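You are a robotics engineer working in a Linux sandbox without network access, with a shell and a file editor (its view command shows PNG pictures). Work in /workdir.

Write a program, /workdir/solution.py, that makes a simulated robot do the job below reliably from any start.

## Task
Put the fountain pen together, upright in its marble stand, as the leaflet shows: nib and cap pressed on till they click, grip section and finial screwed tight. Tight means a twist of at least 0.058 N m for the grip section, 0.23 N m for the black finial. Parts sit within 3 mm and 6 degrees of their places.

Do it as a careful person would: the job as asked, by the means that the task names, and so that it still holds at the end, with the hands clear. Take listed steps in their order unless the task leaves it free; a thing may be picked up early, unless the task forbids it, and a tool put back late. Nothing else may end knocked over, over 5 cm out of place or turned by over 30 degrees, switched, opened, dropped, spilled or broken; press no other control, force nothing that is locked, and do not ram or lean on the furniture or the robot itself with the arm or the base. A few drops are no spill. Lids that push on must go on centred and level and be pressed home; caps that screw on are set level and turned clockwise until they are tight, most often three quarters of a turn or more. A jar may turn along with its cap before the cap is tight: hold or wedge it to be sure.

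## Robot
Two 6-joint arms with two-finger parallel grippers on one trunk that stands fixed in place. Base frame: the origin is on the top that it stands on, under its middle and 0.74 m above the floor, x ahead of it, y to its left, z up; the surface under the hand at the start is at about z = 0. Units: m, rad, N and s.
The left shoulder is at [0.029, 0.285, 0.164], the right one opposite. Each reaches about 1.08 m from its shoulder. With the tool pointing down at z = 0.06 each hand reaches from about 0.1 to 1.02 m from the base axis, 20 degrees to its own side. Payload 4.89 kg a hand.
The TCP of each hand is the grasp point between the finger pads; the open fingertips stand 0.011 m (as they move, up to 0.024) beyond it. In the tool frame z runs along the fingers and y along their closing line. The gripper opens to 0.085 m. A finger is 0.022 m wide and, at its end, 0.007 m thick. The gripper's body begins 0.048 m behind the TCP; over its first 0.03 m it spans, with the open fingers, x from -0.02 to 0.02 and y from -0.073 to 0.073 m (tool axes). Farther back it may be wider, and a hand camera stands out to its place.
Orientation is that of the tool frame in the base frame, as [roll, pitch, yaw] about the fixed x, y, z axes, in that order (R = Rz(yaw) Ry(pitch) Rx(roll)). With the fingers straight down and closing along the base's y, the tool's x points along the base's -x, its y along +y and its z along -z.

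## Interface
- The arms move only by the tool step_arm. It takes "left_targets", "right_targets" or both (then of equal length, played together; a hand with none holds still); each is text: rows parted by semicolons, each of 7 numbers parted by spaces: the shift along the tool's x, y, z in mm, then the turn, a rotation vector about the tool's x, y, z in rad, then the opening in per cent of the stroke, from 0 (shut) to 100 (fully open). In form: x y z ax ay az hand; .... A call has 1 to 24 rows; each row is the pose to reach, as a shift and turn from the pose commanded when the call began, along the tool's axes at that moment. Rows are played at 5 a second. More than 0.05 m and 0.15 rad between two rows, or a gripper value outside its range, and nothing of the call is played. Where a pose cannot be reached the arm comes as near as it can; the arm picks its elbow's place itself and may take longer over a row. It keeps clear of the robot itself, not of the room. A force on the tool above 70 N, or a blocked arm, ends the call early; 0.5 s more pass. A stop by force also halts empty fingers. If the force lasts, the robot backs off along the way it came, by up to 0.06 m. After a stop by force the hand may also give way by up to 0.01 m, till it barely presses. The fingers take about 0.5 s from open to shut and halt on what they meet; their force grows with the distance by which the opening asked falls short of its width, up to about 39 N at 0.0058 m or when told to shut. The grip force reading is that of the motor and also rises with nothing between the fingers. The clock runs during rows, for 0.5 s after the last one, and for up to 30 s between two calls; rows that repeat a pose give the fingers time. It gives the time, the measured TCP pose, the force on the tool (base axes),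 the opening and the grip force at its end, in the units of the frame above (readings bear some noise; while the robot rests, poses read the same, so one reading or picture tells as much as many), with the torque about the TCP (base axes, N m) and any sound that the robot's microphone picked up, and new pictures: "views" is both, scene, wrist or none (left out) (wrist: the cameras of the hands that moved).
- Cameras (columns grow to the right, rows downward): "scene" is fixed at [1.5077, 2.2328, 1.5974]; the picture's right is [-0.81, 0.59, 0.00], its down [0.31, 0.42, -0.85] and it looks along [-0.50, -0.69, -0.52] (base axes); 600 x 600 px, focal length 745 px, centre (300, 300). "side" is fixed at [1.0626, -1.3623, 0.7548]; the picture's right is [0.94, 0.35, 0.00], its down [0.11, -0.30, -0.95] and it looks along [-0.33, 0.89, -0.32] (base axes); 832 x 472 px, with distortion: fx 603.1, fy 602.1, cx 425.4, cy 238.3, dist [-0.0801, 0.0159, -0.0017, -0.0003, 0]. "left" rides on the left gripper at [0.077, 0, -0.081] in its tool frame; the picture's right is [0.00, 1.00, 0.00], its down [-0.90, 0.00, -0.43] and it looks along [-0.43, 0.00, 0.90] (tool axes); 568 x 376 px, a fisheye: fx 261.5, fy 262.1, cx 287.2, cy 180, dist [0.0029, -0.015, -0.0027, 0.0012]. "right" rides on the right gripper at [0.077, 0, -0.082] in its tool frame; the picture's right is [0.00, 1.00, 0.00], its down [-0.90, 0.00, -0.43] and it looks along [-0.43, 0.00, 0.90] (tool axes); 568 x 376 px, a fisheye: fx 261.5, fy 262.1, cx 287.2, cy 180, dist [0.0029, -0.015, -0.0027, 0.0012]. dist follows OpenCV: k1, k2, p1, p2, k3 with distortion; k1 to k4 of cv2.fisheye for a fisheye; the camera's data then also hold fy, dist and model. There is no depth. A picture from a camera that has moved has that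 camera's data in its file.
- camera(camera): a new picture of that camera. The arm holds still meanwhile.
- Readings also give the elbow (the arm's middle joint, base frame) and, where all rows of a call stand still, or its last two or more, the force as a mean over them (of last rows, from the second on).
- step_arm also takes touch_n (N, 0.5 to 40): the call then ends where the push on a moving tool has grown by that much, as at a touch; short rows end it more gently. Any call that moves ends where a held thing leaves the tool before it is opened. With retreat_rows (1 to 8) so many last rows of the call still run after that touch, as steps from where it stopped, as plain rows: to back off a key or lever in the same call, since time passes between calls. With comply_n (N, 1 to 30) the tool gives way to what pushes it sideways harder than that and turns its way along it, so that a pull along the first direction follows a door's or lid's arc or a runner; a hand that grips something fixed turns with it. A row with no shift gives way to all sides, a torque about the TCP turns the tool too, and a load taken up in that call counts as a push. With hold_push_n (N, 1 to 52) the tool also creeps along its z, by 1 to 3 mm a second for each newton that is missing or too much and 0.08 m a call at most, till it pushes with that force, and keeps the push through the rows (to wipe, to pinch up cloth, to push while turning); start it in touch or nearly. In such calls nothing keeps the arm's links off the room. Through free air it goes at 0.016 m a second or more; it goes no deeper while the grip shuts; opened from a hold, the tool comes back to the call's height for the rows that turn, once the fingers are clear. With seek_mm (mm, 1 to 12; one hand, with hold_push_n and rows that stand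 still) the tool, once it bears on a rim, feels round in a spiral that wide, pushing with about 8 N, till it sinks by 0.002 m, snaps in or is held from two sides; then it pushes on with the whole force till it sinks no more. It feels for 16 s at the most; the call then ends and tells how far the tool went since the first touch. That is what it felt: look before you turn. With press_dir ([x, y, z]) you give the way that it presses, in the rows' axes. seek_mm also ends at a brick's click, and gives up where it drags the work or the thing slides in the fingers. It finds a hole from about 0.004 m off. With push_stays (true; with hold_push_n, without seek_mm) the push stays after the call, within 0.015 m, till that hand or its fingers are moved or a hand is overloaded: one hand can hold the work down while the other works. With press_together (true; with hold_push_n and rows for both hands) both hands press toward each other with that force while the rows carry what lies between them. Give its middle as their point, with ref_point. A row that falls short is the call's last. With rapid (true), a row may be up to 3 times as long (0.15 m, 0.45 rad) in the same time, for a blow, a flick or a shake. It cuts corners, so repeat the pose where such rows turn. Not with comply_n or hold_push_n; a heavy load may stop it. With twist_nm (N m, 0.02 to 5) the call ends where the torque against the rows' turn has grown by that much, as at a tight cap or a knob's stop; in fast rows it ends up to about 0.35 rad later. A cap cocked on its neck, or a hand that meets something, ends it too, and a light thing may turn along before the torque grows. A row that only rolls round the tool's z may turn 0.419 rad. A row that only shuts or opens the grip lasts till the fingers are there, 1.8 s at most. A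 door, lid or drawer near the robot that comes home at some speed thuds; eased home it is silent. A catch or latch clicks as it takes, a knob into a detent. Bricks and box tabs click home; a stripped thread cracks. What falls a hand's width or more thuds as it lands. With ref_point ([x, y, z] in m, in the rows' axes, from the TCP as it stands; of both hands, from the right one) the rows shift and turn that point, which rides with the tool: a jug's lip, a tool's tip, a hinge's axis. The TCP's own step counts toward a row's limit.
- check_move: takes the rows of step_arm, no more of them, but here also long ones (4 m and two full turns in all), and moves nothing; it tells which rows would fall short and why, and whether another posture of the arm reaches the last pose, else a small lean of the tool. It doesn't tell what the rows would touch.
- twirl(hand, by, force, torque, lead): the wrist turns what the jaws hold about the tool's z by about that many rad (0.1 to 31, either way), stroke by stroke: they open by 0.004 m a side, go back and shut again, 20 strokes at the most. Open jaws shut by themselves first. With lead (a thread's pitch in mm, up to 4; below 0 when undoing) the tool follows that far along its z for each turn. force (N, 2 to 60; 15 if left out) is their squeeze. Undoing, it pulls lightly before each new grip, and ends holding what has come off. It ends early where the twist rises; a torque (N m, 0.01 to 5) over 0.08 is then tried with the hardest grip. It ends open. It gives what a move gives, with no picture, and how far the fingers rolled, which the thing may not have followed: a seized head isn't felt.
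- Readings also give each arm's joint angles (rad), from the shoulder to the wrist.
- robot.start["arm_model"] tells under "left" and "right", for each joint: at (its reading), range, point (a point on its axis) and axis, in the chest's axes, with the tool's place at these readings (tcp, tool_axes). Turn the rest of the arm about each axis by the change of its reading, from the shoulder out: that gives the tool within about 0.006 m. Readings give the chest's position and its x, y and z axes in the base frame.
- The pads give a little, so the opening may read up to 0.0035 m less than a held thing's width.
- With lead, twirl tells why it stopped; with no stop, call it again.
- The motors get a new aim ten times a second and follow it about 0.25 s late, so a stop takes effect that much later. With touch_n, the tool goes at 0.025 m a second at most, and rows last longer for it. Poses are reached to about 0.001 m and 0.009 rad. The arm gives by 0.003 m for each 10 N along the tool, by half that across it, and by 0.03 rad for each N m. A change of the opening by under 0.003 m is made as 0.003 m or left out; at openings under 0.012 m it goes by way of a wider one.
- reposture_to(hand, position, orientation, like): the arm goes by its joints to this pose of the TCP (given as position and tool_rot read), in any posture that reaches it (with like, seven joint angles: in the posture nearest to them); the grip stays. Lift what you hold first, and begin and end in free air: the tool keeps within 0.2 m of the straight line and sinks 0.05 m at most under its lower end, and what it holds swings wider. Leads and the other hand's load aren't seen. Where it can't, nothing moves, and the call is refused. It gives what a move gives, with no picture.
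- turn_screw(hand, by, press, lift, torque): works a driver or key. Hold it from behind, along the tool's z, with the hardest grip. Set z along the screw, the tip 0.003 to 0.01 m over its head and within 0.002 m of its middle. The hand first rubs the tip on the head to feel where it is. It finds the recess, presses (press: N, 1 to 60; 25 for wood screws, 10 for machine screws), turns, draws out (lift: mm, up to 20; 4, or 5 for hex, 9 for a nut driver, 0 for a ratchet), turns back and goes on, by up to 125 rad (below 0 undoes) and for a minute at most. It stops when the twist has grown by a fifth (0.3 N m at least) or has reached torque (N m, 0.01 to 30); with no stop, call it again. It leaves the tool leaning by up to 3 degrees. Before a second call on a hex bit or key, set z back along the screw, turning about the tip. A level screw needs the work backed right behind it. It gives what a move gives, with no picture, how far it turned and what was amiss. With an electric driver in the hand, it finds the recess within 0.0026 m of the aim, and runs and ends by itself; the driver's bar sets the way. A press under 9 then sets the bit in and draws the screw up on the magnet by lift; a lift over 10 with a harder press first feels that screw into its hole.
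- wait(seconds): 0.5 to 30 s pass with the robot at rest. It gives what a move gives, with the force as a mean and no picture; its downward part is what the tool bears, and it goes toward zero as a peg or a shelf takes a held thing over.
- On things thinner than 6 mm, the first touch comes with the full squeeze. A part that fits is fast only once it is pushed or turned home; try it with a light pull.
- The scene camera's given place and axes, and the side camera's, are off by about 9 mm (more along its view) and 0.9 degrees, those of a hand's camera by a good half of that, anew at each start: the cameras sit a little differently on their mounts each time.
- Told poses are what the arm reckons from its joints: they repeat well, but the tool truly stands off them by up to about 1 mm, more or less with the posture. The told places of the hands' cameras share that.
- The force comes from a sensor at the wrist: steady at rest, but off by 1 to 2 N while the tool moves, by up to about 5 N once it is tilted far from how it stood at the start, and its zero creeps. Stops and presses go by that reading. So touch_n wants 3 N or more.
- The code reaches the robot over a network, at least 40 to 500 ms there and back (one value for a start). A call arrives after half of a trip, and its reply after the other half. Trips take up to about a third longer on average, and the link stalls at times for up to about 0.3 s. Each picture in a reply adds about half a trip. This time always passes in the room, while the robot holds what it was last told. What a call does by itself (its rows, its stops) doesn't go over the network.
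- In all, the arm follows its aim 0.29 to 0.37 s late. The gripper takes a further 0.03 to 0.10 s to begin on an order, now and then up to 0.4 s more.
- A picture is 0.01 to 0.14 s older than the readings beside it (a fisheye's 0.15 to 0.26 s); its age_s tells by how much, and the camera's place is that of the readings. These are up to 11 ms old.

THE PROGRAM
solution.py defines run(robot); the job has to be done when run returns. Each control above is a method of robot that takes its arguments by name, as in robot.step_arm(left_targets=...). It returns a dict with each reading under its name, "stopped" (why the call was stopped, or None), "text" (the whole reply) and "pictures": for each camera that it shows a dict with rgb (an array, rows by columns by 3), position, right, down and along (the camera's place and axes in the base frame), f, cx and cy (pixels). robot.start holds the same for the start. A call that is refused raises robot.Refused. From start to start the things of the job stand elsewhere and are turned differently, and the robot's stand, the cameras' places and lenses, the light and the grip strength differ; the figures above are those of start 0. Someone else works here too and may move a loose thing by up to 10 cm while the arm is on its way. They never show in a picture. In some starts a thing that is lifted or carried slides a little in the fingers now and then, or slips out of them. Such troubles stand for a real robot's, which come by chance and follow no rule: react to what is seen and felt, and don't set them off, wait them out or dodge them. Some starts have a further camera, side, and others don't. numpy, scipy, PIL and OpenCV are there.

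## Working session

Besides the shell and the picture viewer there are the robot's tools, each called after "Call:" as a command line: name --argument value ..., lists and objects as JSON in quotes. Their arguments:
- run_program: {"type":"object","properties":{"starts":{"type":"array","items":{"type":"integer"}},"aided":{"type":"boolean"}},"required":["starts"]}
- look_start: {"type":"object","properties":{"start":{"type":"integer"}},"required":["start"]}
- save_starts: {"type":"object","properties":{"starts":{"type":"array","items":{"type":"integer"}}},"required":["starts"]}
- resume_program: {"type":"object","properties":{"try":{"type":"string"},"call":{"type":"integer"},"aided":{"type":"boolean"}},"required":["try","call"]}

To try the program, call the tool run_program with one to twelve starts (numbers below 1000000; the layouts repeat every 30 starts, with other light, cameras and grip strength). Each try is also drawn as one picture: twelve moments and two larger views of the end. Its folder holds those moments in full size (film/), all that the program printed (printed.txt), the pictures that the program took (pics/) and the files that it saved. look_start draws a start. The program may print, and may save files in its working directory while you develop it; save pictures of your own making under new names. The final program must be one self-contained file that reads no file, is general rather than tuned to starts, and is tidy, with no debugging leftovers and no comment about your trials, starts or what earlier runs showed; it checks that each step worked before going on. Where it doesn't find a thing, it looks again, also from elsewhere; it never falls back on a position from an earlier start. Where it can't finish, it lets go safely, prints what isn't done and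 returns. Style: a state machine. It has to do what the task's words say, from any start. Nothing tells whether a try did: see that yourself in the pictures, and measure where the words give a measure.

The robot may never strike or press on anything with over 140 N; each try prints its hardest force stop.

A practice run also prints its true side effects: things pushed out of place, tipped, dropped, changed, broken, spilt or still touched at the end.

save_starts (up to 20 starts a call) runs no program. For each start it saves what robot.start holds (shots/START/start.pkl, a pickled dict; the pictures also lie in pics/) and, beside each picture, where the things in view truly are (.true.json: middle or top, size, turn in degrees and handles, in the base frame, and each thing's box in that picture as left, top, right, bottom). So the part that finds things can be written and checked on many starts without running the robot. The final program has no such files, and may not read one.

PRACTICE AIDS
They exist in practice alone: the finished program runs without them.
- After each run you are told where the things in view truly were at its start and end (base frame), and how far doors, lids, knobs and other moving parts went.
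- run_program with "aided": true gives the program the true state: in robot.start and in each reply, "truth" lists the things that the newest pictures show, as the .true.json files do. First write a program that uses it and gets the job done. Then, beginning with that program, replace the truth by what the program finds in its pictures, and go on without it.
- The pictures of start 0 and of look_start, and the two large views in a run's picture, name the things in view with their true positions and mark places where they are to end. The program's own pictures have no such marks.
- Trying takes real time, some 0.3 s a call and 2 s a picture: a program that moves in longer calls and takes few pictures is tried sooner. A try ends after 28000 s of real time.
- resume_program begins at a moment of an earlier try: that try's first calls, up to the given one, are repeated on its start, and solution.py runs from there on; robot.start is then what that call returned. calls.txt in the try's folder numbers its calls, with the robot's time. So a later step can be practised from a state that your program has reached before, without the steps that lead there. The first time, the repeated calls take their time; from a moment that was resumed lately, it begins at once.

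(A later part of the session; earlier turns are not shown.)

```bash
cd /workdir && cat src/s60_plan.py src/s70_find.py src/s75_pen.py src/s80_grasp.py
```

```text
# ---------------------------------------------------------------------------
# What is where, and ways for the arms among it
# ---------------------------------------------------------------------------

class Scene:
    """Where the board and the parts are believed to be."""

    def __init__(self):
        self.board = None
        self.place = {}
        self.held = {}
        self.pen = []
        self.axis = None

    def bodies(self, without=()):
        """The fixtures and the parts that are not in a hand, as (shape, pose)."""
        fixtures = [(shape, self.board @ T) for shape, T in FIXTURES]
        return fixtures + [(part.shape, T) for part, T in self.place.items() if part not in without]

    def solids(self, without=()):
        boxes, drums = [(self.board @ T, half, margin) for T, half, margin in SURROUNDINGS], []
        for shape, T in self.bodies(without):
            boxes += [(T @ pose(middle), half, 0.0) for middle, half in shape.boxes()]
            drums += [(T @ pose(z * EZ), r, half, 0.0) for z, r, half in shape.drums()]
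        return Solids(boxes, drums)

    def on_axis(self, height, spin=0.0):
        """A pose on the pen's axis as it was last seen."""
        return (self.board if self.axis is None else self.axis) @ pose(height * EZ) @ turn(EZ, spin)


def arm_balls(arm, q, gripper):
    T, chain = arm.forward(q)
    return link_balls(chain), placed(T, gripper)


class Space:
    """The room that one arm has at an opening, with a load (part, pose in the tool) or without."""

    TRANSIT = 0.015

    def __init__(self, rig, hand, solids, width, load=None, other=None):
        self.arm, self.solids, self.other = rig.arms[hand], solids, other
        self.gripper = hand_balls(width)
        if load is not None:
            self.gripper = np.vstack([placed(load[1], load[0].shape.balls()), self.gripper])

    def balls(self, T):
        return np.vstack(arm_balls(self.arm, self.arm.joints(T, strict=False), self.gripper))

    def room_at(self, q):
        links, gripper = arm_balls(self.arm, q, self.gripper)
        balls = np.vstack([links, gripper])
        room = min(self.solids.room(balls), room_between(gripper[-8:], links[FOREARM]))
        return room if self.other is None else min(room, room_between(balls, self.other) - 0.004)

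    def room(self, *poses):
        """The least room at some poses; it is -1 where one is out of reach."""
        joints = [self.arm.joints(T) for T in poses]
        return -1.0 if any(q is None for q in joints) else min(self.room_at(q) for q in joints)

    def leg(self, a, b, pace=1.0):
        """Joint angles on a straight way, a row apart, slow at both ends."""
        poses = [self.arm.forward(a + t * (b - a))[0] for t in np.linspace(0, 1, 9)]
        steps = [inv(A) @ B for A, B in zip(poses, poses[1:])]
        rows = 8 * max(max(np.linalg.norm(S[:3, 3]) / 0.044, np.linalg.norm(rotvec(S)) / 0.135) for S in steps)
        speeds = np.array([0.25, 0.6] + [1.0] * int(max(rows * pace - 0.5, 0)) + [0.6, 0.25])
        return [a + t * (b - a) for t in np.cumsum(speeds) / speeds.sum()]

    def route(self, start, goal):
        """Poses, a row apart, along a free way; None if none is found."""
        ends = [self.arm.joints(start, strict=False), self.arm.joints(goal)]
        if ends[0] is None or ends[1] is None or self.room_at(ends[1]) < 0:
            return None
        slack = [self.room_at(q) - 0.001 for q in ends]

        def clear(q):
            allowed = [room + 0.05 * np.abs(q - end).max() for room, end in zip(slack, ends)]
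            return self.room_at(q) >= min(self.TRANSIT, *allowed)

        def free(corners):
            return all(clear(q) for a, b in zip(corners, corners[1:]) for q in self.leg(a, b, pace=2.5))

        def lifted(T, by):
            return self.arm.joints(shifted(T, by * EZ)) if by else self.arm.joints(T, strict=False)

        lifts = sorted(itertools.product((0, 0.05, 0.11), repeat=2), key=sum)
        detours = [[lifted(start, a), lifted(goal, b)] for a, b in lifts]
        detours = [pair for pair in detours if pair[0] is not None and pair[1] is not None]
        chance = np.random.default_rng(0)
        for attempt in range(len(detours) + 250):
            first, last = detours[attempt % len(detours)]
            between = []
            if attempt >= len(detours):
                via = first + chance.uniform(0.2, 0.8) * (last - first) + chance.normal(0, 0.1 + attempt / 400, 6)
                between = [np.clip(via, self.arm.low, self.arm.high)]
            corners = [ends[0], first, *between, last, ends[1]]
            corners = [ends[0]] + [b for a, b in zip(corners, corners[1:]) if np.abs(b - a).max() > 1e-6]
            if all(clear(q) for q in between) and free(corners):
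                way = [self.arm.forward(q)[0] for a, b in zip(corners, corners[1:]) for q in self.leg(a, b)]
                return way or [goal]
        return None


class Mover:
    """Takes the hands from place to place."""

    def __init__(self, rig, scene):
        self.rig, self.scene = rig, scene

    def space(self, hand, without=(), width=None, other=True, load=True):
        """other: True for the other arm as it stands, its balls as they will be, or None."""
        if other is True:
            other = self.space(OTHER[hand], other=None).balls(self.rig.tool(OTHER[hand]))
        width = self.rig.width(hand) if width is None else width
        return Space(self.rig, hand, self.scene.solids(without), width, self.scene.held.get(hand) if load else None, other)

    def try_go(self, hand, goal, opening=None):
        opening = self.rig.opening[hand] if opening is None else opening
        way = self.space(hand, width=max(opening, self.rig.width(hand))).route(self.rig.tool(hand), goal)
        if way is None:
            return False
        self.rig.opening[hand] = opening
        stopped = self.rig.play(hand, way)["stopped"]
        if stopped:
            raise Trouble(f"the {hand} arm was stopped on its way: {stopped}")
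        return True

    def go(self, hand, goal, opening=None):
        """Go to a pose; the other arm makes way if it has to."""
        if not self.try_go(hand, goal, opening):
            self.park(OTHER[hand])
            if not self.try_go(hand, goal, opening):
                raise Trouble(f"no free way was found for the {hand} arm")

    def park(self, hand):
        side = 1 if hand == "left" else -1
        goal = pose([0.45, 0.5 * side, 0.33]) @ aimed(0, 0)
        if np.linalg.norm((self.rig.tool(hand) - goal)[:3, 3]) > 0.02:
            self.try_go(hand, goal)


# ---------------------------------------------------------------------------
# Finding the board and the parts in pictures
# ---------------------------------------------------------------------------

VIEW_SIGMA = [0.0004] * 3 + [0.001] * 3


def mat_points(board):
    return apply(board, grid(np.arange(-0.15, 0.18, 0.01), np.arange(-0.35, 0.36, 0.01), [0.0]))


class Search:
    """Scores poses of a body by the colours in some pictures, leaving out what other bodies hide."""

    def __init__(self, views, hiding=()):
        self.views = views
        self.free = [view.open_pixels(view.hands() + list(hiding)) for view in views]

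    def shows(self, index, point):
        view = self.views[index]
        column, row = np.clip(view.project(point), 0, view.size - 1).astype(int)
        return self.free[index][row, column]

    def shares(self, poses, points, materials, surround=0.0):
        """For each pose, how well some points look like their materials (more than their surroundings do)."""
        world = points @ poses[:, :3, :3].transpose(0, 2, 1) + poses[:, None, :3, 3]
        like, shown = [], []
        for view, free in zip(self.views, self.free):
            column, row = np.moveaxis(np.clip(view.project(world) + 0.5, 0, view.size - 1).astype(int), -1, 0)
            like.append(view.maps[materials, row, column] - surround * view.broad[materials, row // 4, column // 4])
            shown.append(free[row, column])
        like, shown = np.array(like), np.array(shown)
        return (like * shown).sum((0, 2)) / (shown.sum((0, 2)) + 0.1) * np.minimum(shown.any(0).mean(1) + 0.4, 1)

    def polish(self, T, points, materials, pivot, sigma):
        """The best pose near a given one; sigma tells how far to look, by shift and by turn about a pivot."""
        chance = np.random.default_rng(0)
        for scale in 0.75 ** np.arange(6):
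            steps = chance.normal(0, 1, (200, 6)) * sigma * scale * (np.arange(200) > 0)[:, None]
            point = apply(T, pivot)
            moves = np.tile(np.eye(4), (len(steps), 1, 1))
            moves[:, :3, :3] = Rotation.from_rotvec(steps[:, 3:]).as_matrix()
            moves[:, :3, 3] = point + steps[:, :3] - moves[:, :3, :3] @ point
            T = moves[self.shares(moves @ T, points, materials).argmax()] @ T
        return T


def find_board(views):
    """The board's pose by its white block, gold socket and wooden pegs on the mat; None if it is not seen."""
    ring = np.array([[x, y, 0] for x in (-1, 0, 1) for y in (-1, 0, 1) if x or y])
    groups = [(ring * [0.03, 0.04, 0] + 0.022 * EZ, WHITE), (np.outer([0.034, 0.042, 0.05], EZ), GOLD),
              (ring * [0.065, 0.075, 0], MAT), (np.array([apply(T, shape.middle) for shape, T in PEGS]), WOOD)]
    search = Search(views)

    def best(xs, ys, yaws):
        poses = np.array([turn(EZ, yaw) for yaw in yaws])[None].repeat(len(xs) * len(ys), 0)
        poses[:, :, :3, 3] = grid(xs, ys, [MAT_TOP])[:, None]
        poses = poses.reshape(-1, 4, 4)
        merit = np.prod([search.shares(poses, *group) + 0.05 for group in groups], axis=0)
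        return poses[merit.argmax()], merit.max()

    x, y = best(np.arange(0.3, 0.8, 0.006), np.arange(-0.35, 0.35, 0.006), [0])[0][:2, 3]
    near = np.arange(-0.012, 0.0121, 0.002)
    board, merit = best(x + near, y + near, sorted(np.arange(-12, 12.1, 1.0), key=abs))
    return board if merit > 0.05 else None


def calibrate(rig, scene, views):
    """Fit the board's pose, how the cameras sit on the hands, and how far the hands stand off their told poses."""
    sigma = [0.01, 0.01, 0.02] + ([0.001, 0.001, 0.0004] + [0.005] * 3 + [0.01] * 3) * 2 + VIEW_SIGMA * len(views)

    def unpack(x):
        by_hand = dict(zip(HANDS, x[3:21].reshape(2, 9)))
        return (scene.board @ nudge([x[0], x[1], 0, 0, 0, x[2]]), {hand: by_hand[hand][:3] for hand in HANDS},
                {hand: rig.mount[hand] @ nudge(by_hand[hand][3:]) for hand in HANDS})

    def model(x):
        board, offset, mount = unpack(x)
        fixtures = [(shape, board @ T) for shape, T in FIXTURES]
        rest = [(SHEET, board)] + [(part.shape, board @ part.holder) for part in PARTS if part.holder is not None]
        out = []
        for view, error in zip(views, x[21:].reshape(-1, 6)):
            tool = shifted(view.tools[view.hand], offset[view.hand]) @ nudge(error)
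            out.append((tool @ mount[view.hand], [(hand_shape(view.widths[view.hand]), tool)] + fixtures, rest))
        return out

    fit = Fit(views, model, sigma, spans=(14, 12, 10, 8, 6, 4, 3, 2, 2))
    for view, (camera, fitted, _) in zip(views, model(fit.x)):
        view.T, view.tools[view.hand] = camera, fitted[0][1]
    scene.board, offset, rig.mount = unpack(fit.x)
    rig.offset = {hand: rig.offset[hand] + offset[hand] for hand in HANDS}
    return fit


def surface(shape, T, eye=None):
    """Points on a shape as an eye sees it (one from above if none is given), and their materials."""
    eye = apply(inv(T), apply(T, shape.middle) + EZ if eye is None else eye)
    line = np.linspace(-shape.reach, shape.reach, 70)
    rays = unit(shape.middle + grid(line, line, [0.0]) @ axes(shape.middle - eye, [0.3, 0.5, 0.8]).T - eye)
    depth, material = shape.cast(eye, rays)
    hit = np.flatnonzero(np.isfinite(depth))
    weight = np.bincount(material[hit])[material[hit]] ** -0.5
    chosen = np.random.default_rng(0).choice(hit, 64, p=weight / weight.sum())
    return eye + rays[chosen] * depth[chosen, None], material[chosen]


def ground(board, points):
    """The height of what lies under some points: the marble, the mat or the top."""
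    local = apply(inv(board), points)[..., :2]
    on = [((local > shape.bounds[0, :2]) & (local < shape.bounds[1, :2])).all(-1) for shape in (MARBLE, SHEET)]
    return np.select(on, [MAT_TOP + MARBLE.bounds[1, 2], MAT_TOP], 0.0)


def sunk(part, T, board):
    """How deep a part in some pose would reach into what lies under it."""
    points = apply(T, part.shape.balls()[:, :3])
    inset = [ground(board, points + by) for by in 3 * MM * np.array([EX, -EX, EY, -EY])]
    return (np.min(inset, axis=0) - points[:, 2]).max()


def guesses(part, search, board):
    """(merit, pose) for the ways in which a part may lie where the pictures show its colour."""
    found = []
    for rest in part.rests:
        points, materials = surface(part.shape, rest)
        colour = np.bincount(materials).argmax()
        own = apply(rest, points[materials == colour])
        anchor = own[np.linalg.norm(own - own.mean(0), axis=1).argmin()]
        spots = []
        for view, free in zip(search.views, search.free):
            rays = view.rays(np.argwhere((view.maps[colour] > 0.6) & free)[:, ::-1].astype(float))
            rays = rays[rays[:, 2] < -0.45]
            for level in (0.0, MAT_TOP, MAT_TOP + MARBLE.bounds[1, 2]):
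                hits = view.T[:3, 3] + rays * ((level + anchor[2] - view.T[2, 3]) / rays[:, 2:])
                hits[:, 2] = level
                local = np.abs(apply(inv(board), hits)[:, :2] - [0.01, 0])
                spots.append(hits[(np.abs(ground(board, hits) - level) < MM) & (local < [0.2, 0.5]).all(1)])
        spots = np.vstack(spots)
        spots = spots[np.unique((spots[:, :2] // 0.0025) @ [1, 1000], return_index=True)[1]]
        if not len(spots):
            continue
        at_spots = np.tile(pose(anchor[2] * EZ), (len(spots), 1, 1))
        at_spots[:, :3, 3] += spots
        spots = spots[np.argsort(-search.shares(at_spots, MM * np.array([EX, -EX, EY, -EY]), colour, 1.0))[:300]]
        yaws = [0] if abs(rest[2, 2]) > 0.99 and not part.front else np.arange(0, 360, 10)
        poses = np.array([turn(EZ, yaw) @ shifted(rest, -anchor * [1, 1, 0]) for yaw in yaws])[None].repeat(len(spots), 0)
        poses[:, :, :3, 3] += spots[:, None]
        rough = search.shares(poses.reshape(-1, 4, 4), points[:16], materials[:16], 1.0).reshape(len(spots), -1)
        poses = poses[np.arange(len(spots))[:, None], np.argsort(-rough)[:, :3]].reshape(-1, 4, 4)
        found += zip(search.shares(poses, points, materials, 1.0), poses)
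    return sorted(found, key=lambda guess: -guess[0])


def apart(part, A, B):
    return np.linalg.norm(apply(A, part.shape.middle) - apply(B, part.shape.middle))


def alike(part, A, B):
    """Whether two poses of a part are near enough to lead to the same fit."""
    turned_alike = angle(A[:3, 2], B[:3, 2]) < 30 and not (part.front and angle(A[:3, 0], B[:3, 0]) > 50)
    return turned_alike and apart(part, A, B) < 0.007


def refine(part, T, views, others, spans=(5, 3.5, 2.5, 2, 2)):
    """Fit a loose part's pose; the last picture counts as exact.  Gives the pose and the fit."""
    middle = apply(T, part.shape.middle)
    sigma = [0.003, 0.003, 0.001, 0.08, 0.08, 0.15, 0.3 if part.front else 0.001] + [0.0004] * 3 * (len(views) - 1)
    rests = [others + view.hands() for view in views]

    def placed_by(x):
        return about(middle, x[:6]) @ T @ pose(R=rot(x[6] * EZ))

    def model(x):
        body, errors = [(part.shape, placed_by(x))], np.append(x[7:], [0, 0, 0]).reshape(-1, 3)
        return [(shifted(view.T, error), body, rest) for view, error, rest in zip(views, errors, rests)]

    fit = Fit(views, model, sigma, spans)
    return placed_by(fit.x), fit


def sightings(part, search, board, fixed):
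    """(merit, pose) of the places where the pictures may show a loose part, among bodies known for sure."""
    starts, found = [], []
    for merit, T in guesses(part, search, board):
        if merit < 0.15 or len(starts) == 16:
            break
        near = [other for other in starts if apart(part, T, other) < 0.035]
        if len(near) < 6 and not any(alike(part, T, other) for other in near):
            starts.append(T)
    for T in starts:
        middle = apply(T, part.shape.middle)
        distances = [np.linalg.norm(view.T[:3, 3] - middle) for view in search.views]
        views = [search.views[i] for i in np.argsort(distances) if search.shows(i, middle)][:3]
        if not views:
            continue
        if part is CLIP:
            T = search.polish(T, *surface(part.shape, T), 2 * MM * EZ, [0.0015] * 3 + [0.2] * 3)
        T, fit = refine(part, T, views[::-1], fixed + [(SHEET, board)])
        share, count = fit.support()
        colour = search.shares(T[None], *surface(part.shape, T))[0]
        resting = ramp(sunk(part, T, board), -0.02, -0.004) * ramp(sunk(part, T, board), 0.007, 0.003)
        found.append((share * min(count / 25, 1) * (0.3 + 0.7 * colour) * resting, T))
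    return sorted(found, key=lambda sighting: -sighting[0])


class PenFit(Fit):
    """Fits the pen in its stand, and what a hand holds over it, to pictures taken at one moment.

    The given hand's told pose counts as exact, so the results hold for that hand.  unsure is a
    part on the pen whose height, lean and turn are to be found out."""

    def __init__(self, rig, scene, views, hand, unsure=None, spans=(10, 7, 5, 3.5, 2.5, 2, 2)):
        self.scene, self.hand, self.tool = scene, hand, rig.tool(hand)
        self.load = scene.held.get(hand)
        self.parts = list(scene.pen)
        sigmas = [[0.001] * 3 + [0.002] * 3, [0.0003] * 2 + [0.0001, 0.012, 0.012, 1e-6]]
        sigmas.append([0.003, 0.0003, 0.003, 0.02, 0.06, 0.02] if self.load else [1e-6] * 6)
        for part in self.parts:
            play = 0.0004 if part in (CARTRIDGE, BAND, CLIP) else 0.0001
            sigmas.append([0.001, 0.001, 0.004, 0.04, 0.04, 0.3 if part.front else 1e-6] if part is unsure
                          else [play, play, 0.0002, 1e-6, 1e-6, 0.1 if part.front else 1e-6])
        sigmas += [[0.0003] * 3 + [0.002] * 3 if view.hand == hand else [0.0012] * 3 + [0.003] * 3 for view in views]
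        self.views = views
        super().__init__(views, self.arrange, np.ravel(sigmas), spans)
        self.arrange(self.x)

    def arrange(self, x):
        scene, x = self.scene, x.reshape(-1, 6)
        self.board = scene.board @ nudge(x[0])
        self.axis = self.board @ inv(scene.board) @ scene.on_axis(0) @ about(SOCKET.middle, x[1])
        carried = self.axis @ inv(scene.on_axis(0))
        self.place = {part: carried @ scene.place[part] @ nudge(six) for part, six in zip(self.parts, x[3:])}
        fitted = [(part.shape, T) for part, T in self.place.items()] + [(SOCKET, self.board), (MARBLE, self.board)]
        if self.load:
            part, hold = self.load
            self.hold = about(apply(hold, part.zone.mean() * EZ), x[2]) @ hold
            fitted.append((part.shape, self.tool @ self.hold))
        rest = [(SHEET, self.board)] + [body for body in scene.bodies(self.parts) if body[0] not in (SOCKET, MARBLE)]
        return [(view.T @ nudge(six), fitted, rest + view.hands())
                for view, six in zip(self.views, x[3 + len(self.parts):])]


# ---------------------------------------------------------------------------
# Choosing how to take a part, and from where to watch it
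# ---------------------------------------------------------------------------

PAD_HALF, PAD_LENGTH = 0.011, 0.0375
GAPE = 0.009
DEPTHS = np.array([11, 8, 6.5, 5.5, 4.5, 3.8, 3.2, 2.6, 2.1]) * MM


def grasp_pose(part, lean, azimuth, spin, low, depth):
    """The tool in a part's frame; its pads reach down to a height, and by a depth past the axis."""
    T, forward = aimed(azimuth, lean, spin), heading(azimuth)
    across = np.cos(np.radians(lean)) * forward + np.sin(np.radians(lean)) * EZ
    corner = depth * forward + (low + 2 * PAD_HALF * across[2]) * EZ
    return shifted(T, corner - finger_tip(part.width) * T[:3, 2] - PAD_HALF * across)


def bearing(part, grasp):
    """The length along which the pads bear on a part."""
    x, _, z = apply(inv(grasp), np.outer(np.linspace(*part.zone, 41), EZ)).T
    beyond = z - finger_tip(part.width)
    return np.ptp(part.zone) * np.mean((np.abs(x) < PAD_HALF) & (beyond < 0) & (beyond > -PAD_LENGTH))


def backed(T, by):
    return T @ pose(-by * EZ)


def top_station(part):
    """The height of a part's foot at which all of it is clear above the pen."""
    pen_top = max([SOCKET.bounds[1, 2]] + [p.seat + p.length for p in PARTS[:PARTS.index(part)]])
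    return pen_top + 0.016 - part.shape.bounds[0, 2]


@dataclasses.dataclass(eq=False)
class Grasp:
    merit: float
    hand: str
    tool: np.ndarray
    key: tuple


class Planner:
    def __init__(self, mover):
        self.mover, self.rig, self.scene = mover, mover.rig, mover.scene

    def grasps(self, part, leans):
        """The ways to take a part where it lies, best first."""
        P = self.scene.place[part]
        upright = abs(P[2, 2]) > 0.9
        down = P[:3, :3].T @ (EX if upright else -EZ)
        azimuths = np.degrees(np.arctan2(down[1], down[0])) + (np.arange(0, 360, 15) if upright else np.arange(-36, 37, 12))
        solids = self.scene.solids(without=[part])
        own = Solids([(pose(middle), half, 0.0) for middle, half in part.shape.boxes()]) if part.shape.boxes() else None
        jaws = np.vstack([hand_balls(part.width + GAPE), hand_balls(part.width)])
        spaces = {hand: self.mover.space(hand, [part], part.width + GAPE, other=None) for hand in HANDS}
        found = []
        for lean, azimuth, low in itertools.product(leans, azimuths, part.lows):
            R = P[:3, :3] @ aimed(azimuth, lean)[:3, :3]
            if R[2, 2] > -0.6:
                continue
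            for spin in (0, 180) if lean else (0,):
                for depth in DEPTHS[DEPTHS < part.width / 2 + MM] if lean else DEPTHS[:1]:
                    G = grasp_pose(part, lean, azimuth, spin, low, depth)
                    if solids.room(placed(P @ G, jaws)) > 1.1 * MM and (own is None or own.room(placed(G, jaws)) > 0.3 * MM):
                        break
                else:
                    continue
                borne = bearing(part, G) / min(np.ptp(part.zone), 0.012)
                if borne < 0.45:
                    continue
                for hand in HANDS:
                    around = spaces[hand].room(*[backed(P @ G, by) for by in (0.012, 0.03, 0.05)])
                    if around > 2 * MM and spaces[hand].room(P @ G) > 0:
                        merit = min(borne, 1) + min(2 * depth / part.width, 0.7) + min(around / 0.01, 0.6) - 1.5 * abs(R[2, 1])
                        found.append(Grasp(merit, hand, P @ G, (hand, lean, spin, low, depth)))
        return sorted(found, key=lambda grasp: -grasp.merit)

    def spins(self, hand, part, hold):
        """(room, spin) for the turns about the pen's axis in which a hand can put on what it holds."""
        space = self.mover.space(hand, [part] + self.scene.pen, part.width + GAPE, other=None, load=False)
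        found = []
        for spin in np.arange(0, 360, 10):
            tools = [self.scene.on_axis(height, spin) @ inv(hold) for height in (part.seat, top_station(part) + 0.01)]
            room = space.room(*tools, backed(tools[0], 0.035))
            if room > 0.006:
                joints = space.arm.joints(tools[0])
                found.append((min(room, 0.03, 0.1 * min(*(joints - space.arm.low), *(space.arm.high - joints))), spin))
        return sorted(found, reverse=True)

    def direct(self, part):
        """The grasps from which a part can go straight onto the pen, best first."""
        room, found = {}, []
        for grasp in self.grasps(part, part.leans):
            if grasp.key not in room:
                spins = self.spins(grasp.hand, part, inv(grasp.tool) @ self.scene.place[part])
                room[grasp.key] = spins[0][0] if spins else 0
            if room[grasp.key]:
                grasp.merit += room[grasp.key] / 0.06
                found.append(grasp)
        return sorted(found, key=lambda grasp: -grasp.merit)

    def lookouts(self, hand, bodies, marks, other, partner=None):
        """Poses from which a hand's camera sees some marks past some bodies, best first.

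        other: balls of the other arm; partner: the place of a camera that looks at them too."""
        space, target = self.mover.space(hand, width=STROKE, other=other), marks.mean(0)
        eyes = []
        for azimuth, dip, distance in grid(np.arange(0, 360, 15), (18, 30, 42), (0.105, 0.135, 0.18)):
            along = heading(azimuth) * np.cos(np.radians(dip)) - EZ * np.sin(np.radians(dip))
            eye = target - distance * along
            seen = np.mean(trace(bodies, eye, unit(marks - eye))[0] > np.linalg.norm(marks - eye, axis=1))
            crossing = 1.0 if partner is None else np.linalg.norm(np.cross(along, unit(target - partner)))
            eyes.append((seen ** 2 * crossing * (1 - dip / 200) / (distance + 0.1), eye, along))
        for _, eye, along in sorted(eyes, key=lambda item: -item[0]):
            for roll, pitch in itertools.product((0, 180, 60, -60, 120, -120), (-8, -24, 6)):
                T = pose(eye, axes(along, np.cross(along, EZ))) @ turn(EZ, roll) @ turn(EX, pitch) @ inv(MOUNT)
                if space.room(T) > 0.012:
                    yield T
                    break

    def arc(self, hand, part, low, other):
        """(first azimuth, degrees) of the longest clockwise turn that a hand can give a part from above."""
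        space = self.mover.space(hand, self.scene.pen, part.width + GAPE, other)
        step, best, run, last = 10, (0, 0), 0, None
        for azimuth in np.arange(720, 0, -step):
            tools = [self.scene.on_axis(part.seat + up) @ grasp_pose(part, 0, azimuth, 0, low, PAD_HALF) for up in (0, 0.005)]
            joints = space.arm.joints(tools[0])
            if space.room(*tools) < 0.006:
                last = None
                continue
            run = run + step if last is not None and abs(joints[5] - last) < 1 else 0
            last = joints[5]
            if run > best[1]:
                best = (azimuth + run, run)
        return best

    def holds(self, part, height):
        """(hand, pose) of the ways to hold the pen from the side at some height, roomiest first."""
        found = []
        for hand in HANDS:
            space = self.mover.space(hand, self.scene.pen, part.width + 2 * GAPE, other=None)
            for lean, spin, azimuth in grid((85, 78, 70), (180, 0), np.arange(0, 360, 8)):
                T = self.scene.on_axis(height) @ backed(aimed(azimuth, lean, spin), finger_tip(part.width) - 0.012)
                room = space.room(T, backed(T, 0.02), backed(T, 0.04))
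                if room > 0.005:
                    joints = space.arm.joints(T)
                    slack = min(*(joints - space.arm.low), *(space.arm.high - joints))
                    found.append((min(room, 0.015, 0.1 * slack) + lean * 1e-4, hand, T))
        return [(hand, T) for _, hand, T in sorted(found, key=lambda item: -item[0])]
```

```bash
cd /workdir && cat dev/exp.py solution.py dev/view.py dev/off.py dev/t1.py dev/v1.py dev/g1.py dev/build.py; sed -n 1,40p dev/vdev.py
```

```text
exec(open('/workdir/dev/drv.py').read())
import glob
class X:
    """experiment helper"""
    def __init__(s,robot,state=None):
        s.log=[]
        if state:
            d=pickle.load(open(glob.glob(f'/workdir/runs/{state[0]:03d}_*/state_{state[1]}.pkl')[0],'rb'))
            robot.start.setdefault('arm_model',d['arm_model'])
        s.robot=robot; s.rig,s.scene=Rig(robot),Scene(); s.mover=Mover(s.rig,s.scene); s.n=0
        if state:
            by={p.name:p for p in PARTS}
            s.rig.offset,s.rig.mount,s.rig.grey,s.rig.opening=d['rig']; s.scene.board=d['board']
            s.scene.place={by[k]:v for k,v in d['place'].items()}; s.scene.held={h:(by[k],v) for h,(k,v) in d['held'].items()}
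            s.n=d['n']
        call=s.rig.call
        def counted(name,**k):
            s.n+=1; return call(name,**k)
        s.rig.call=counted
    def save(s,tag):
        pickle.dump(dict(n=s.n,arm_model=s.robot.start['arm_model'],rig=(s.rig.offset,s.rig.mount,s.rig.grey,s.rig.opening),board=s.scene.board,
            place={p.name:T for p,T in s.scene.place.items()},held={h:(p.name,T) for h,(p,T) in s.scene.held.items()}),open(f'state_{tag}.pkl','wb'))
        pickle.dump(s.log,open('views.pkl','wb')); print('STATE',tag,'call',s.n)
    def look(s,h,tag='',board=None,truth=None):
        v=s.rig.look(h,mat_points(s.scene.board if board is None else board)); d=pack(v); d['grey']=s.rig.grey[h]; d['tools']=dict(v.tools); d['tag']=tag; d['board']=s.scene.board
        d['truth']=s.rig.read.get('truth'); s.log.append(d)
        if truth and truth[0]:
            for t in d['truth'] or []:
                if any(w in t['name'] for w in truth): print('    truth',t['name'],t['centre'],t['yaw'],t['tilt'],t['foot_top_z'])
        return v
    def survey(s):
        rig,scene,mover=s.rig,s.scene,s.mover
        guess=pose([0.5,0,MAT_TOP]); views=[]
        for h,k in (('left',1),('right',-1)):
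            rig.slide(h,rig.tool(h)@turn(EZ,90*k)); views.append(s.look(h,'first',guess))
        scene.board=find_board(views)
        for p in PARTS:
            if p.holder is not None: scene.place[p]=scene.board@p.holder
        for h,k in (('left',1),('right',-1)):
            mover.park(OTHER[h])
            for x,y,z,az,lean,o in ((0.03,0.2,0.15,-90,0,0.085),(0.04,0.06,0.13,-140,0,0.03),(0.08,0.1,0.13,0,10,0.05),(0.02,0.16,0.15,90,0,0.015)):
                if mover.try_go(h,scene.board@pose([x,y*k,z])@aimed(az*k,lean),o): views.append(s.look(h,'survey'))
        fit=calibrate(rig,scene,views); print("cal %.2f"%fit.support()[0],scene.board[:3,3],fit.x[3:21]*1e3)
        for p in PARTS:
            if p.holder is not None: scene.place[p]=scene.board@p.holder
        s.views=views
    def brief(s,h,tag=''):
        r=s.rig.read; T=inv(s.scene.board)@s.rig.tool(h)
        held=''
        if h in s.scene.held: held='part %s'%((T@s.scene.held[h][1])[:3,3]*1e3).round(1)
        print('%-10s t%.0f %s'%(tag,r['clock'],h[0]),(T[:3,3]*1e3).round(1),held,'F',r[h+'_contact_force'],'T',r[h+'_wrist_torque'],'w%.1f g%.0f'%(r[h+'_grip_width']*1e3,r[h+'_gripper_force']),r.get('stopped') or '',r.get('sound') or '')
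    def observer(s,h,target,other,azs,els=(20,35,50),ds=(0.1,0.13,0.16)):
        sp=s.mover.space(h,other=other,width=0.085); best=None
        for d in ds:
          for el in els:
            for az in azs:
              for up in (-12,5):
                for flip in (1,-1):
                    look=heading(az)*np.cos(np.radians(el))-EZ*np.sin(np.radians(el))
                    C=pose(target-d*look,axes(look,flip*np.cross(look,EZ)))@turn(EX,up)
                    T=C@inv(MOUNT)
                    if sp.room(T)>0.008: return T
def centred(part,hold):
    z=hold[:3,2]*[1,0,1]; m=part.zone.mean()*EZ; R=axes(z,hold[:3,0]); return pose(apply(hold,m)*[1,0,1]-R@m,R)
def marks_at(T,z0,z1,r):
    return apply(T,[r*heading(a)+z*EZ for a in range(0,360,60) for z in (z0,z1)])
class Y(X):
    def __init__(s,robot,state=None):
        super().__init__(robot,state); s.pl=Planner(s.mover)
        s.scene.pen=[p for p in PARTS if p in s.scene.place and np.linalg.norm((s.scene.place[p]-s.scene.board)[:2,3])<0.02]
    def pick(s,part,leans=None,hand=None,name=''):
        rig,scene,mover=s.rig,s.scene,s.mover
        for g in s.pl.direct(part):
            if (leans and g.key[1] not in leans) or (hand and g.hand!=hand): continue
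            mover.park(OTHER[g.hand])
            if mover.try_go(g.hand,backed(g.tool,0.05),part.width+GAPE): break
        h=g.hand; print('grasp',g.merit,g.key); G=inv(scene.place[part])@g.tool
        v=s.look(h,part.name+' hover',truth=[name])
        T,f=refine(part,scene.place[part],[v],scene.bodies([part])+[(SHEET,scene.board)]); print('refined',f.support(),f.x*1e3)
        T=shifted(T,sunk(part,T,scene.board)*EZ) if abs(T[2,2])<0.9 else T
        scene.place[part]=T; G=T@G
        rig.slide(h,backed(G,0.012)); rig.slide(h,G,step=0.003,touch_n=4); s.brief(h,'at'); s.look(h,part.name+' at')
        rig.jaws(h,0); s.brief(h,'closed')
        scene.held[h]=(part,centred(part,inv(rig.tool(h))@scene.place.pop(part)))
        rig.shift(h,0.04*EZ); s.brief(h,'lifted'); s.look(h,part.name+' lifted',truth=[name]); return h
    def carry(s,h,spin=None):
        rig,scene,mover=s.rig,s.scene,s.mover; part,hold=scene.held[h]
        for room,sp in s.pl.spins(h,part,hold):
            if mover.try_go(h,scene.on_axis(top_station(part),sp)@inv(hold)): break
        s.spin=sp; print('spin',sp,room)
        o=OTHER[h]; space=mover.space(h,other=None)
        other=np.vstack([space.balls(scene.on_axis(z,sp)@inv(hold)) for z in (part.seat,top_station(part))])
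        near=scene.on_axis(part.entry+0.008,sp); tool=near@inv(hold)
        bodies=[(hand_shape(rig.width(h)),tool)]; marks=marks_at(near,-0.012,0.004,part.width/2)
        t=time.time()
        for T in s.pl.lookouts(o,bodies,marks,other,(tool@rig.mount[h])[:3,3]):
            if mover.try_go(o,T,STROKE): break
        print('observer %.1fs'%(time.time()-t),(inv(scene.board)@T@MOUNT)[:3,3])
    def align(s,h,height,name='',off=(0,0,0)):
        rig,scene=s.rig,s.scene; part,hold=scene.held[h]
        V=[s.look(k,part.name+' over',truth=[name] if k==h else None) for k in HANDS]
        t=time.time(); f=PenFit(rig,scene,V,h); x=f.x.reshape(-1,6)*1e3
        print('fit %.1fs'%(time.time()-t),'part',np.round(f.support(len(scene.pen)+2),2),'all',np.round(f.support(),2),'board',x[0].round(1),'axis',x[1].round(1),'hold',x[2].round(1))
        scene.held[h]=(part,f.hold); s.axis=f.axis
        print('   rel',((inv(f.axis)@rig.tool(h)@f.hold)[:3,3]*1e3).round(2))
        goal=shifted(f.axis@pose(height*EZ)@turn(EZ,s.spin)@inv(f.hold),np.array(off)*MM)
        n,miss=rig.settle(h,goal,f.hold[:3,3]); print('   settled',n,(miss*1e3).round(2))
    def rel(s,h,tag=''):
        r=s.rig.read; print('%-10s'%tag,'part rel',((inv(s.axis)@s.rig.tool(h)@s.scene.held[h][1])[:3,3]*1e3).round(2),'F',r[h+'_contact_force'],'T',r[h+'_wrist_torque'],(r.get('stopped') or '')[:30],r.get('sound') or '')
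    def down(s,h,height,touch=8,step=0.002):
        now=(inv(s.axis)@s.rig.tool(h)@s.scene.held[h][1])[2,3]
        r=s.rig.shift(h,(height-now)*s.axis[:3,2],step=step,touch_n=touch); s.rel(h,'down'); return r
    def release(s,h,name=''):
        rig,scene=s.rig,s.scene; part,hold=scene.held.pop(h); scene.place[part]=rig.tool(h)@hold; scene.pen.append(part)
        rig.jaws(h,part.width+GAPE); rig.shift(h,-0.05*rig.tool(h)[:3,2]); s.see(OTHER[h],part,name)
    def see(s,h,part,name=''):
        v=s.look(h,part.name+' on',truth=[name]); f=PenFit(s.rig,s.scene,[v],h,unsure=part); T=inv(f.axis)@f.place[part]
        print('on pen',(T[:3,3]*1e3).round(1),'tilt %.1f spin %.0f'%(angle(T[:3,2],EZ),np.degrees(np.arctan2(T[1,0],T[0,0]))),np.round(f.support(s.scene.pen.index(part)),2),'axis',(f.x[6:11]*1e3).round(1))
        s.scene.place[part]=s.scene.on_axis(0)@T; return T
    def tr(s,h,*names):
        v=s.look(h,'tr'); print('      ',' | '.join('%s %s y%s t%s z%s'%(t['name'][-7:],t['centre'][:2],t['yaw'],t['tilt'],t['foot_top_z'][0]) for t in s.rig.read['truth'] if any(n in t['name'] for n in names)))
    def above(s,h,part,low,azs=(0,90,180,270)):
        rig,scene,mover=s.rig,s.scene,s.mover
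        z=(inv(scene.on_axis(0))@scene.place[part])[2,3]
        for az in azs:
            G=scene.on_axis(z)@grasp_pose(part,0,az,0,low*MM,0.011)
            if mover.try_go(h,backed(G,0.04+part.length),part.width+GAPE): break
        else: print('NO WAY'); return
        rig.slide(h,backed(G,0.004)); rig.settle(h,G,np.zeros(3)); rig.shift(h,(G-rig.tool(h))[2,3]*EZ); return G
    def hold(s,holds,height,part,low):
        rig,scene,mover=s.rig,s.scene,s.mover
        for h in HANDS: mover.park(h)
        for o,H in s.pl.holds(holds,height):
            h=OTHER[o]; arc=s.pl.arc(h,part,low*MM,mover.space(o,width=holds.width+GAPE,other=None).balls(H))
            if arc[1]>=80 and mover.try_go(o,backed(H,0.04),holds.width+2*GAPE): break
        print('holder',o,H[:3,2].round(2),H[2,0].round(1),'arc',arc)
        s.see(o,part); rig.slide(o,backed(H,0.003)); rig.slide(o,H); s.brief(o,'holder at'); rig.jaws(o,0); s.brief(o,'holds'); s.see(o,part)
        return h,o,arc
exec(open('/workdir/dev/exp.py').read())
def run(robot):
    x=Y(robot,(16,'tight')); rig,scene,mover=x.rig,x.scene,x.mover; B=scene.board
    h,o='right','left'
    rig.jaws(h,GRIP.width+GAPE); x.tr(o,'grip','barrel'); rig.rows(h,[turn(EZ,-15*j) for j in range(1,5)]); rig.jaws(h,0); x.tr(o,'grip','barrel')
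    for tq in (0.06,0.12,0.2,0.3,0.4,0.5,0.7):
        T0=rig.tool(h)
        r=rig.rows(h,[turn(EZ,2*j) for j in range(1,21)]+[turn(EZ,40)]*2,twist_nm=tq)
        print(tq,'turned %.1f'%np.degrees(rotvec(inv(T0)@rig.tool(h))[2]),'Tz',rig.torque(h)[2],rig.torque(o)[2],(r['stopped'] or '')[:20],r.get('sound') or '',end=''); x.tr(o,'grip','barrel')
        rig.jaws(h,GRIP.width+GAPE); rig.slide(h,T0); rig.jaws(h,0); print('   regripped',rig.torque(h)[2],end=''); x.tr(o,'grip','barrel')
import pickle,numpy as np,cv2,glob
from PIL import Image
def load(n):
    return pickle.load(open(glob.glob(f'/workdir/runs/{n:03d}_*/log.pkl')[0],'rb'))
def sheet(ims,cols,name='a',labels=None):
    h=max(i.shape[0] for i in ims); w=max(i.shape[1] for i in ims)
    rows=(len(ims)+cols-1)//cols
    W=np.zeros((rows*h,cols*w,3),np.uint8)
    for k,i in enumerate(ims):
        if i.ndim==2: i=np.dstack([i]*3)
        i=np.ascontiguousarray(i).astype(np.uint8).copy()
        if labels: cv2.putText(i,str(labels[k]),(3,14),cv2.FONT_HERSHEY_SIMPLEX,0.45,(255,255,0),1,cv2.LINE_AA)
        W[k//cols*h:k//cols*h+i.shape[0],k%cols*w:k%cols*w+i.shape[1]]=i
    Image.fromarray(W).save(f'/workdir/tmp/{name}.png')
def zoom(im,c,r,s,ry=None):
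    ry=ry or r
    M=np.array([[s,0,s*(r-c[0])],[0,s,s*(ry-c[1])]],float)
    return cv2.warpAffine(im,M,(int(2*r*s),int(2*ry*s)),flags=cv2.INTER_CUBIC)
def gam(im,g=0.6): return (255*(im/255.)**g).astype(np.uint8)
from vdev import *
import json,glob,time,re
NAMES={'barrel':'pen barrel','ink cartridge':'ink cartridge','gold band':'gold band','grip section':'grip section','gold nib':'gold nib','cap':'teal pen cap','pocket clip':'pocket clip','black finial':'black finial'}
def truth(s):
    d={}
    for f in glob.glob(f'/workdir/shots/{s%30}/pics/*.true.json'):
        for t in json.load(open(f))['things']: d[t['name']]=t
    return d
def unpack(d):
    v=View.__new__(View); v.__dict__.update(d); v.tools=dict(v.tools); v.rgb=v.rgb.astype(np.float32); v.develop(v.grey); return v
class FakeRig:
    def __init__(s): s.offset={h:np.zeros(3) for h in HANDS}; s.mount={h:MOUNT for h in HANDS}
def survey(path):
    V=[unpack(d) for d in pickle.load(open(path+'/views.pkl','rb'))][:10]
    scene=Scene(); scene.board=find_board(V[:2]); rig=FakeRig(); calibrate(rig,scene,V)
    for p in PARTS:
        if p.holder is not None: scene.place[p]=scene.board@p.holder
    return V,scene,rig
from off import *
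for path in sorted(glob.glob('/workdir/runs/00[89]_*')):
    s=int(path.split('start')[-1]); V,scene,rig=survey(path); t=truth(s); print("start",s); se=Search(V[2:],[b for b in scene.bodies() if b[0] is not MARBLE])
    for p in PARTS[3:]:
        t0=time.time(); S=sightings(p,se,scene.board,scene.bodies()); tr=t[NAMES[p.name]]
        print('  %-13s %.1fs'%(p.name,time.time()-t0),' | '.join('%.2f d%.0f az%+.0f el%.0f'%(m,np.linalg.norm(apply(T,p.shape.middle)-tr['centre'])*1e3,(np.degrees(np.arctan2(T[1,2],T[0,2]))-tr['yaw']-90+180)%360-180,np.degrees(np.arcsin(T[2,2]))) for m,T in S[:3]))
from off import *
import sys
def views(n):
    return [unpack(d) for d in pickle.load(open(glob.glob(f'/workdir/runs/{n:03d}_*/views.pkl')[0],'rb'))]
if __name__=='__main__':
    V=views(10)
    for i,v in enumerate(V): print(i,v.hand,v.tag,end='; ')
    sel=[v for v in V if v.hand=='left' and v.tag not in('first','survey')]
    sheet([gam(zoom(v.rgb.astype(np.uint8),v.project(apply(v.board,[0,0,0.06 if 'barrel' in v.tag else 0.1])),55,2.2,85),0.8) for v in sel],5,labels=[v.tag for v in sel])
from off import *
st=pickle.load(open('/workdir/shots/0/start.pkl','rb'))
class R: start=st
def true_scene(s):
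    t=truth(s); sc=Scene(); c=t['marble pen stand']['centre']; sc.board=pose([c[0],c[1],MAT_TOP])
    for p in PARTS:
        tr=t[NAMES[p.name]]
        if p.holder is not None: sc.place[p]=sc.board@p.holder
        else:
            T=turn(EZ,tr['yaw']+90)@p.rests[0]; m=apply(T,p.shape.middle); sc.place[p]=shifted(T,[tr['centre'][0]-m[0],tr['centre'][1]-m[1],MAT_TOP])
    return sc
if __name__=='__main__':
  for s in range(0,30):
    sc=true_scene(s); rig=Rig(R); pl=Planner(Mover(rig,sc)); out=[]; t0=time.time()
    for p in PARTS:
        G=pl.direct(p); out.append('%s:%s'%(p.name[-4:],'NONE' if not G else '%.1f%s%d/%d d%.0f'%(G[0].merit,G[0].hand[0],G[0].key[1],G[0].key[2],G[0].key[4]*1e3)))
        sc.place[p]=sc.on_axis(p.seat); sc.pen.append(p)
    print(s,sc.board[:2,3],' '.join(out[3:]),'%.1fs'%(time.time()-t0), [o for o in out[:3] if 'NONE' in o])
import glob
def source(upto='s99'):
    return ''.join(open(f).read() for f in sorted(glob.glob('/workdir/src/s*.py')) if f.split('/')[-1][:3] <= upto)
def write_lib():
    open('/workdir/dev/lib.py','w').write(source())
if __name__=='__main__':
    write_lib()
import build; build.write_lib()
from lib import *
from view import *
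np.set_printoptions(precision=4, suppress=True, linewidth=170)
def tool_of(r,h): return pose(r[h+'_position'],Rotation.from_euler('xyz',r[h+'_tool_rot']).as_matrix())
def mkview(l,tint=None):
    r=l['read']; v=View(l['pic'],l['cam'],{h:tool_of(r,h) for h in HANDS},{h:r[h+'_grip_width'] for h in HANDS}); v.tint=v.balance(tint); v.tag=l['tag']; return v
def draw(v,cam,fitted,rest=(),c=None,r=None,s=2,span=2,g=0.8,ry=None):
    kept,v.T=v.T,cam
    o,loc,pix,n,i,ou=expected_edges(v,list(fitted)+list(rest),len(fitted))
    if c is None: c=v.size/2; r=c[0]; ry=c[1]
    elif len(c)==3: c=v.project(np.array(c))
    ry=ry or r
    im=gam(zoom(v.rgb.astype(np.uint8),c,r,s,ry),g)
    if len(o):
        f,cl=seek_edges(v,pix,n,i,ou,span)
        for p,q,k in zip(pix,pix+f[:,None]*n,cl):
            P=(p-c+[r,ry])*s; Q=(q-c+[r,ry])*s
            cv2.circle(im,tuple((P*16).astype(int)),10,(255,0,0) if k>0 else (255,0,255),-1,cv2.LINE_AA,4)
            if k>0: cv2.line(im,tuple((P*16).astype(int)),tuple((Q*16).astype(int)),(0,255,0),1,cv2.LINE_AA,4)
    v.T=kept
    return im
class ShapeFit(Fit):
    """Fit whose shapes may depend on x."""
    def match(self, span):
        super().match(span)
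        self.par=[]
        for (cam,fitted,_),(owner,local,_,_) in zip(self.model(self.x),self.edges):
            d={}
            for b in np.unique(owner):
                sh=fitted[b][0]; P=local[owner==b]; n=len(P)
                best=np.full(n,np.inf); seg=np.zeros(n,int); fr=np.zeros(n); box=np.full(n,-1); rel=np.zeros((n,3))
                q=np.c_[np.hypot(P[:,0],P[:,1]),P[:,2]]
                for j in range(len(sh.rz)-1):
                    a,e=sh.rz[j],sh.rz[j+1]-sh.rz[j]; t=np.clip((q-a)@e/(e@e),0,1); dd=np.linalg.norm(q-a-t[:,None]*e,axis=1)
                    m=dd<best; best[m]=dd[m]; seg[m]=j; fr[m]=t[m]
                for j in range(len(sh.low)):
                    t=(P-sh.low[j])/(sh.high[j]-sh.low[j]); m=(best>1e-7)&(box<0)&((t>-1e-6)&(t<1+1e-6)).all(1)&((np.abs(np.abs(t-.5)-.5)<1e-6).sum(1)>=2)
                    box[m]=j; rel[m]=t[m]
                d[b]=(seg,fr,np.arctan2(P[:,1],P[:,0]),box,rel)
```

```bash
cd /workdir && cat dev/drv.py; ls runs/016_start0 runs/016_start0/film; tail -5 runs/016_start0/calls.txt | cut -c1-200; sed -n 1,14p truth.txt; ls runs/017_start0
```

```text
import sys; sys.path.insert(0,'/workdir/dev')
import importlib, build
exec(build.source())
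import pickle,time
np.set_printoptions(precision=4, suppress=True, linewidth=170)
def pack(v):
    import copy; w=copy.copy(v); w.grey=v.rgb[100,280]/np.maximum(v.image[100,280],1e-6); w.rgb=v.rgb.astype(np.uint8); w.image=w.maps=w.broad=None; return w.__dict__
runs/016_start0:
calls.txt
film
film.png
pics
printed.txt
solution.py
state_tight.pkl
views.pkl

runs/016_start0/film:
00_260s.png
01_276s.png
02_291s.png
03_308s.png
04_325s.png
05_343s.png
06_362s.png
07_383s.png
08_405s.png
09_427s.png
10_450s.png
11_465s.png
285 461.4 s camera
286 463.0 s step_arm
287 463.0 s camera
288 464.6 s step_arm
289 464.6 s camera
--- 0 ['scene', 'right', 'left', 'side'] [0.5334, 0.1745, 0.3074] [0.6387, -0.3226, 0.316] [-0.0001, 0.0001, 0.164]
   black finial           [0.622, 0.122, 0.018] [0.018, 0.018, 0.018] -46.0 0 [0.009, 0.027] {}
   fountain pen board     [0.515, 0.0, 0.03] [0.76, 0.36, 0.059] 90.0 0 [0.0, 0.059] {}
   fountain pen leaflet   [0.239, 0.0, 0.133] [0.42, 0.193, 0.265] 90.0 0 [0.0, 0.265] {}
   gold band              [0.495, -0.12, 0.024] [0.02, 0.02, 0.006] 90.0 0 [0.021, 0.027] {}
   gold nib               [0.428, 0.156, 0.014] [0.01, 0.01, 0.039] 37.0 90 [0.008, 0.02] {}
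   grip section           [0.581, 0.011, 0.016] [0.016, 0.016, 0.028] 90.0 91 [0.007, 0.026] {}
   ink cartridge          [0.595, -0.2, 0.05] [0.007, 0.007, 0.073] 90.0 0 [0.013, 0.086] {}
   marble pen stand       [0.505, 0.0, 0.035] [0.1, 0.08, 0.052] 90.0 0 [0.009, 0.061] {}
   pen barrel             [0.595, -0.12, 0.053] [0.016, 0.016, 0.079] 90.0 0 [0.013, 0.092] {}
   pocket clip            [0.532, -0.096, 0.018] [0.02, 0.023, 0.045] 49.0 91 [0.003, 0.033] {}
   teal pen cap           [0.525, 0.235, 0.019] [0.02, 0.02, 0.076] 142.0 90 [0.006, 0.032] {}
--- 1 ['scene', 'right', 'left', 'side'] [0.553, 0.1002, 0.2928] [0.5449, -0.2837, 0.261] [-0.0, 0.0001, 0.1643]
   black finial           [0.604, 0.177, 0.018] [0.018, 0.018, 0.018] 54.0 0 [0.009, 0.027] {}
calls.txt
film
film.png
pics
printed.txt
solution.py
```

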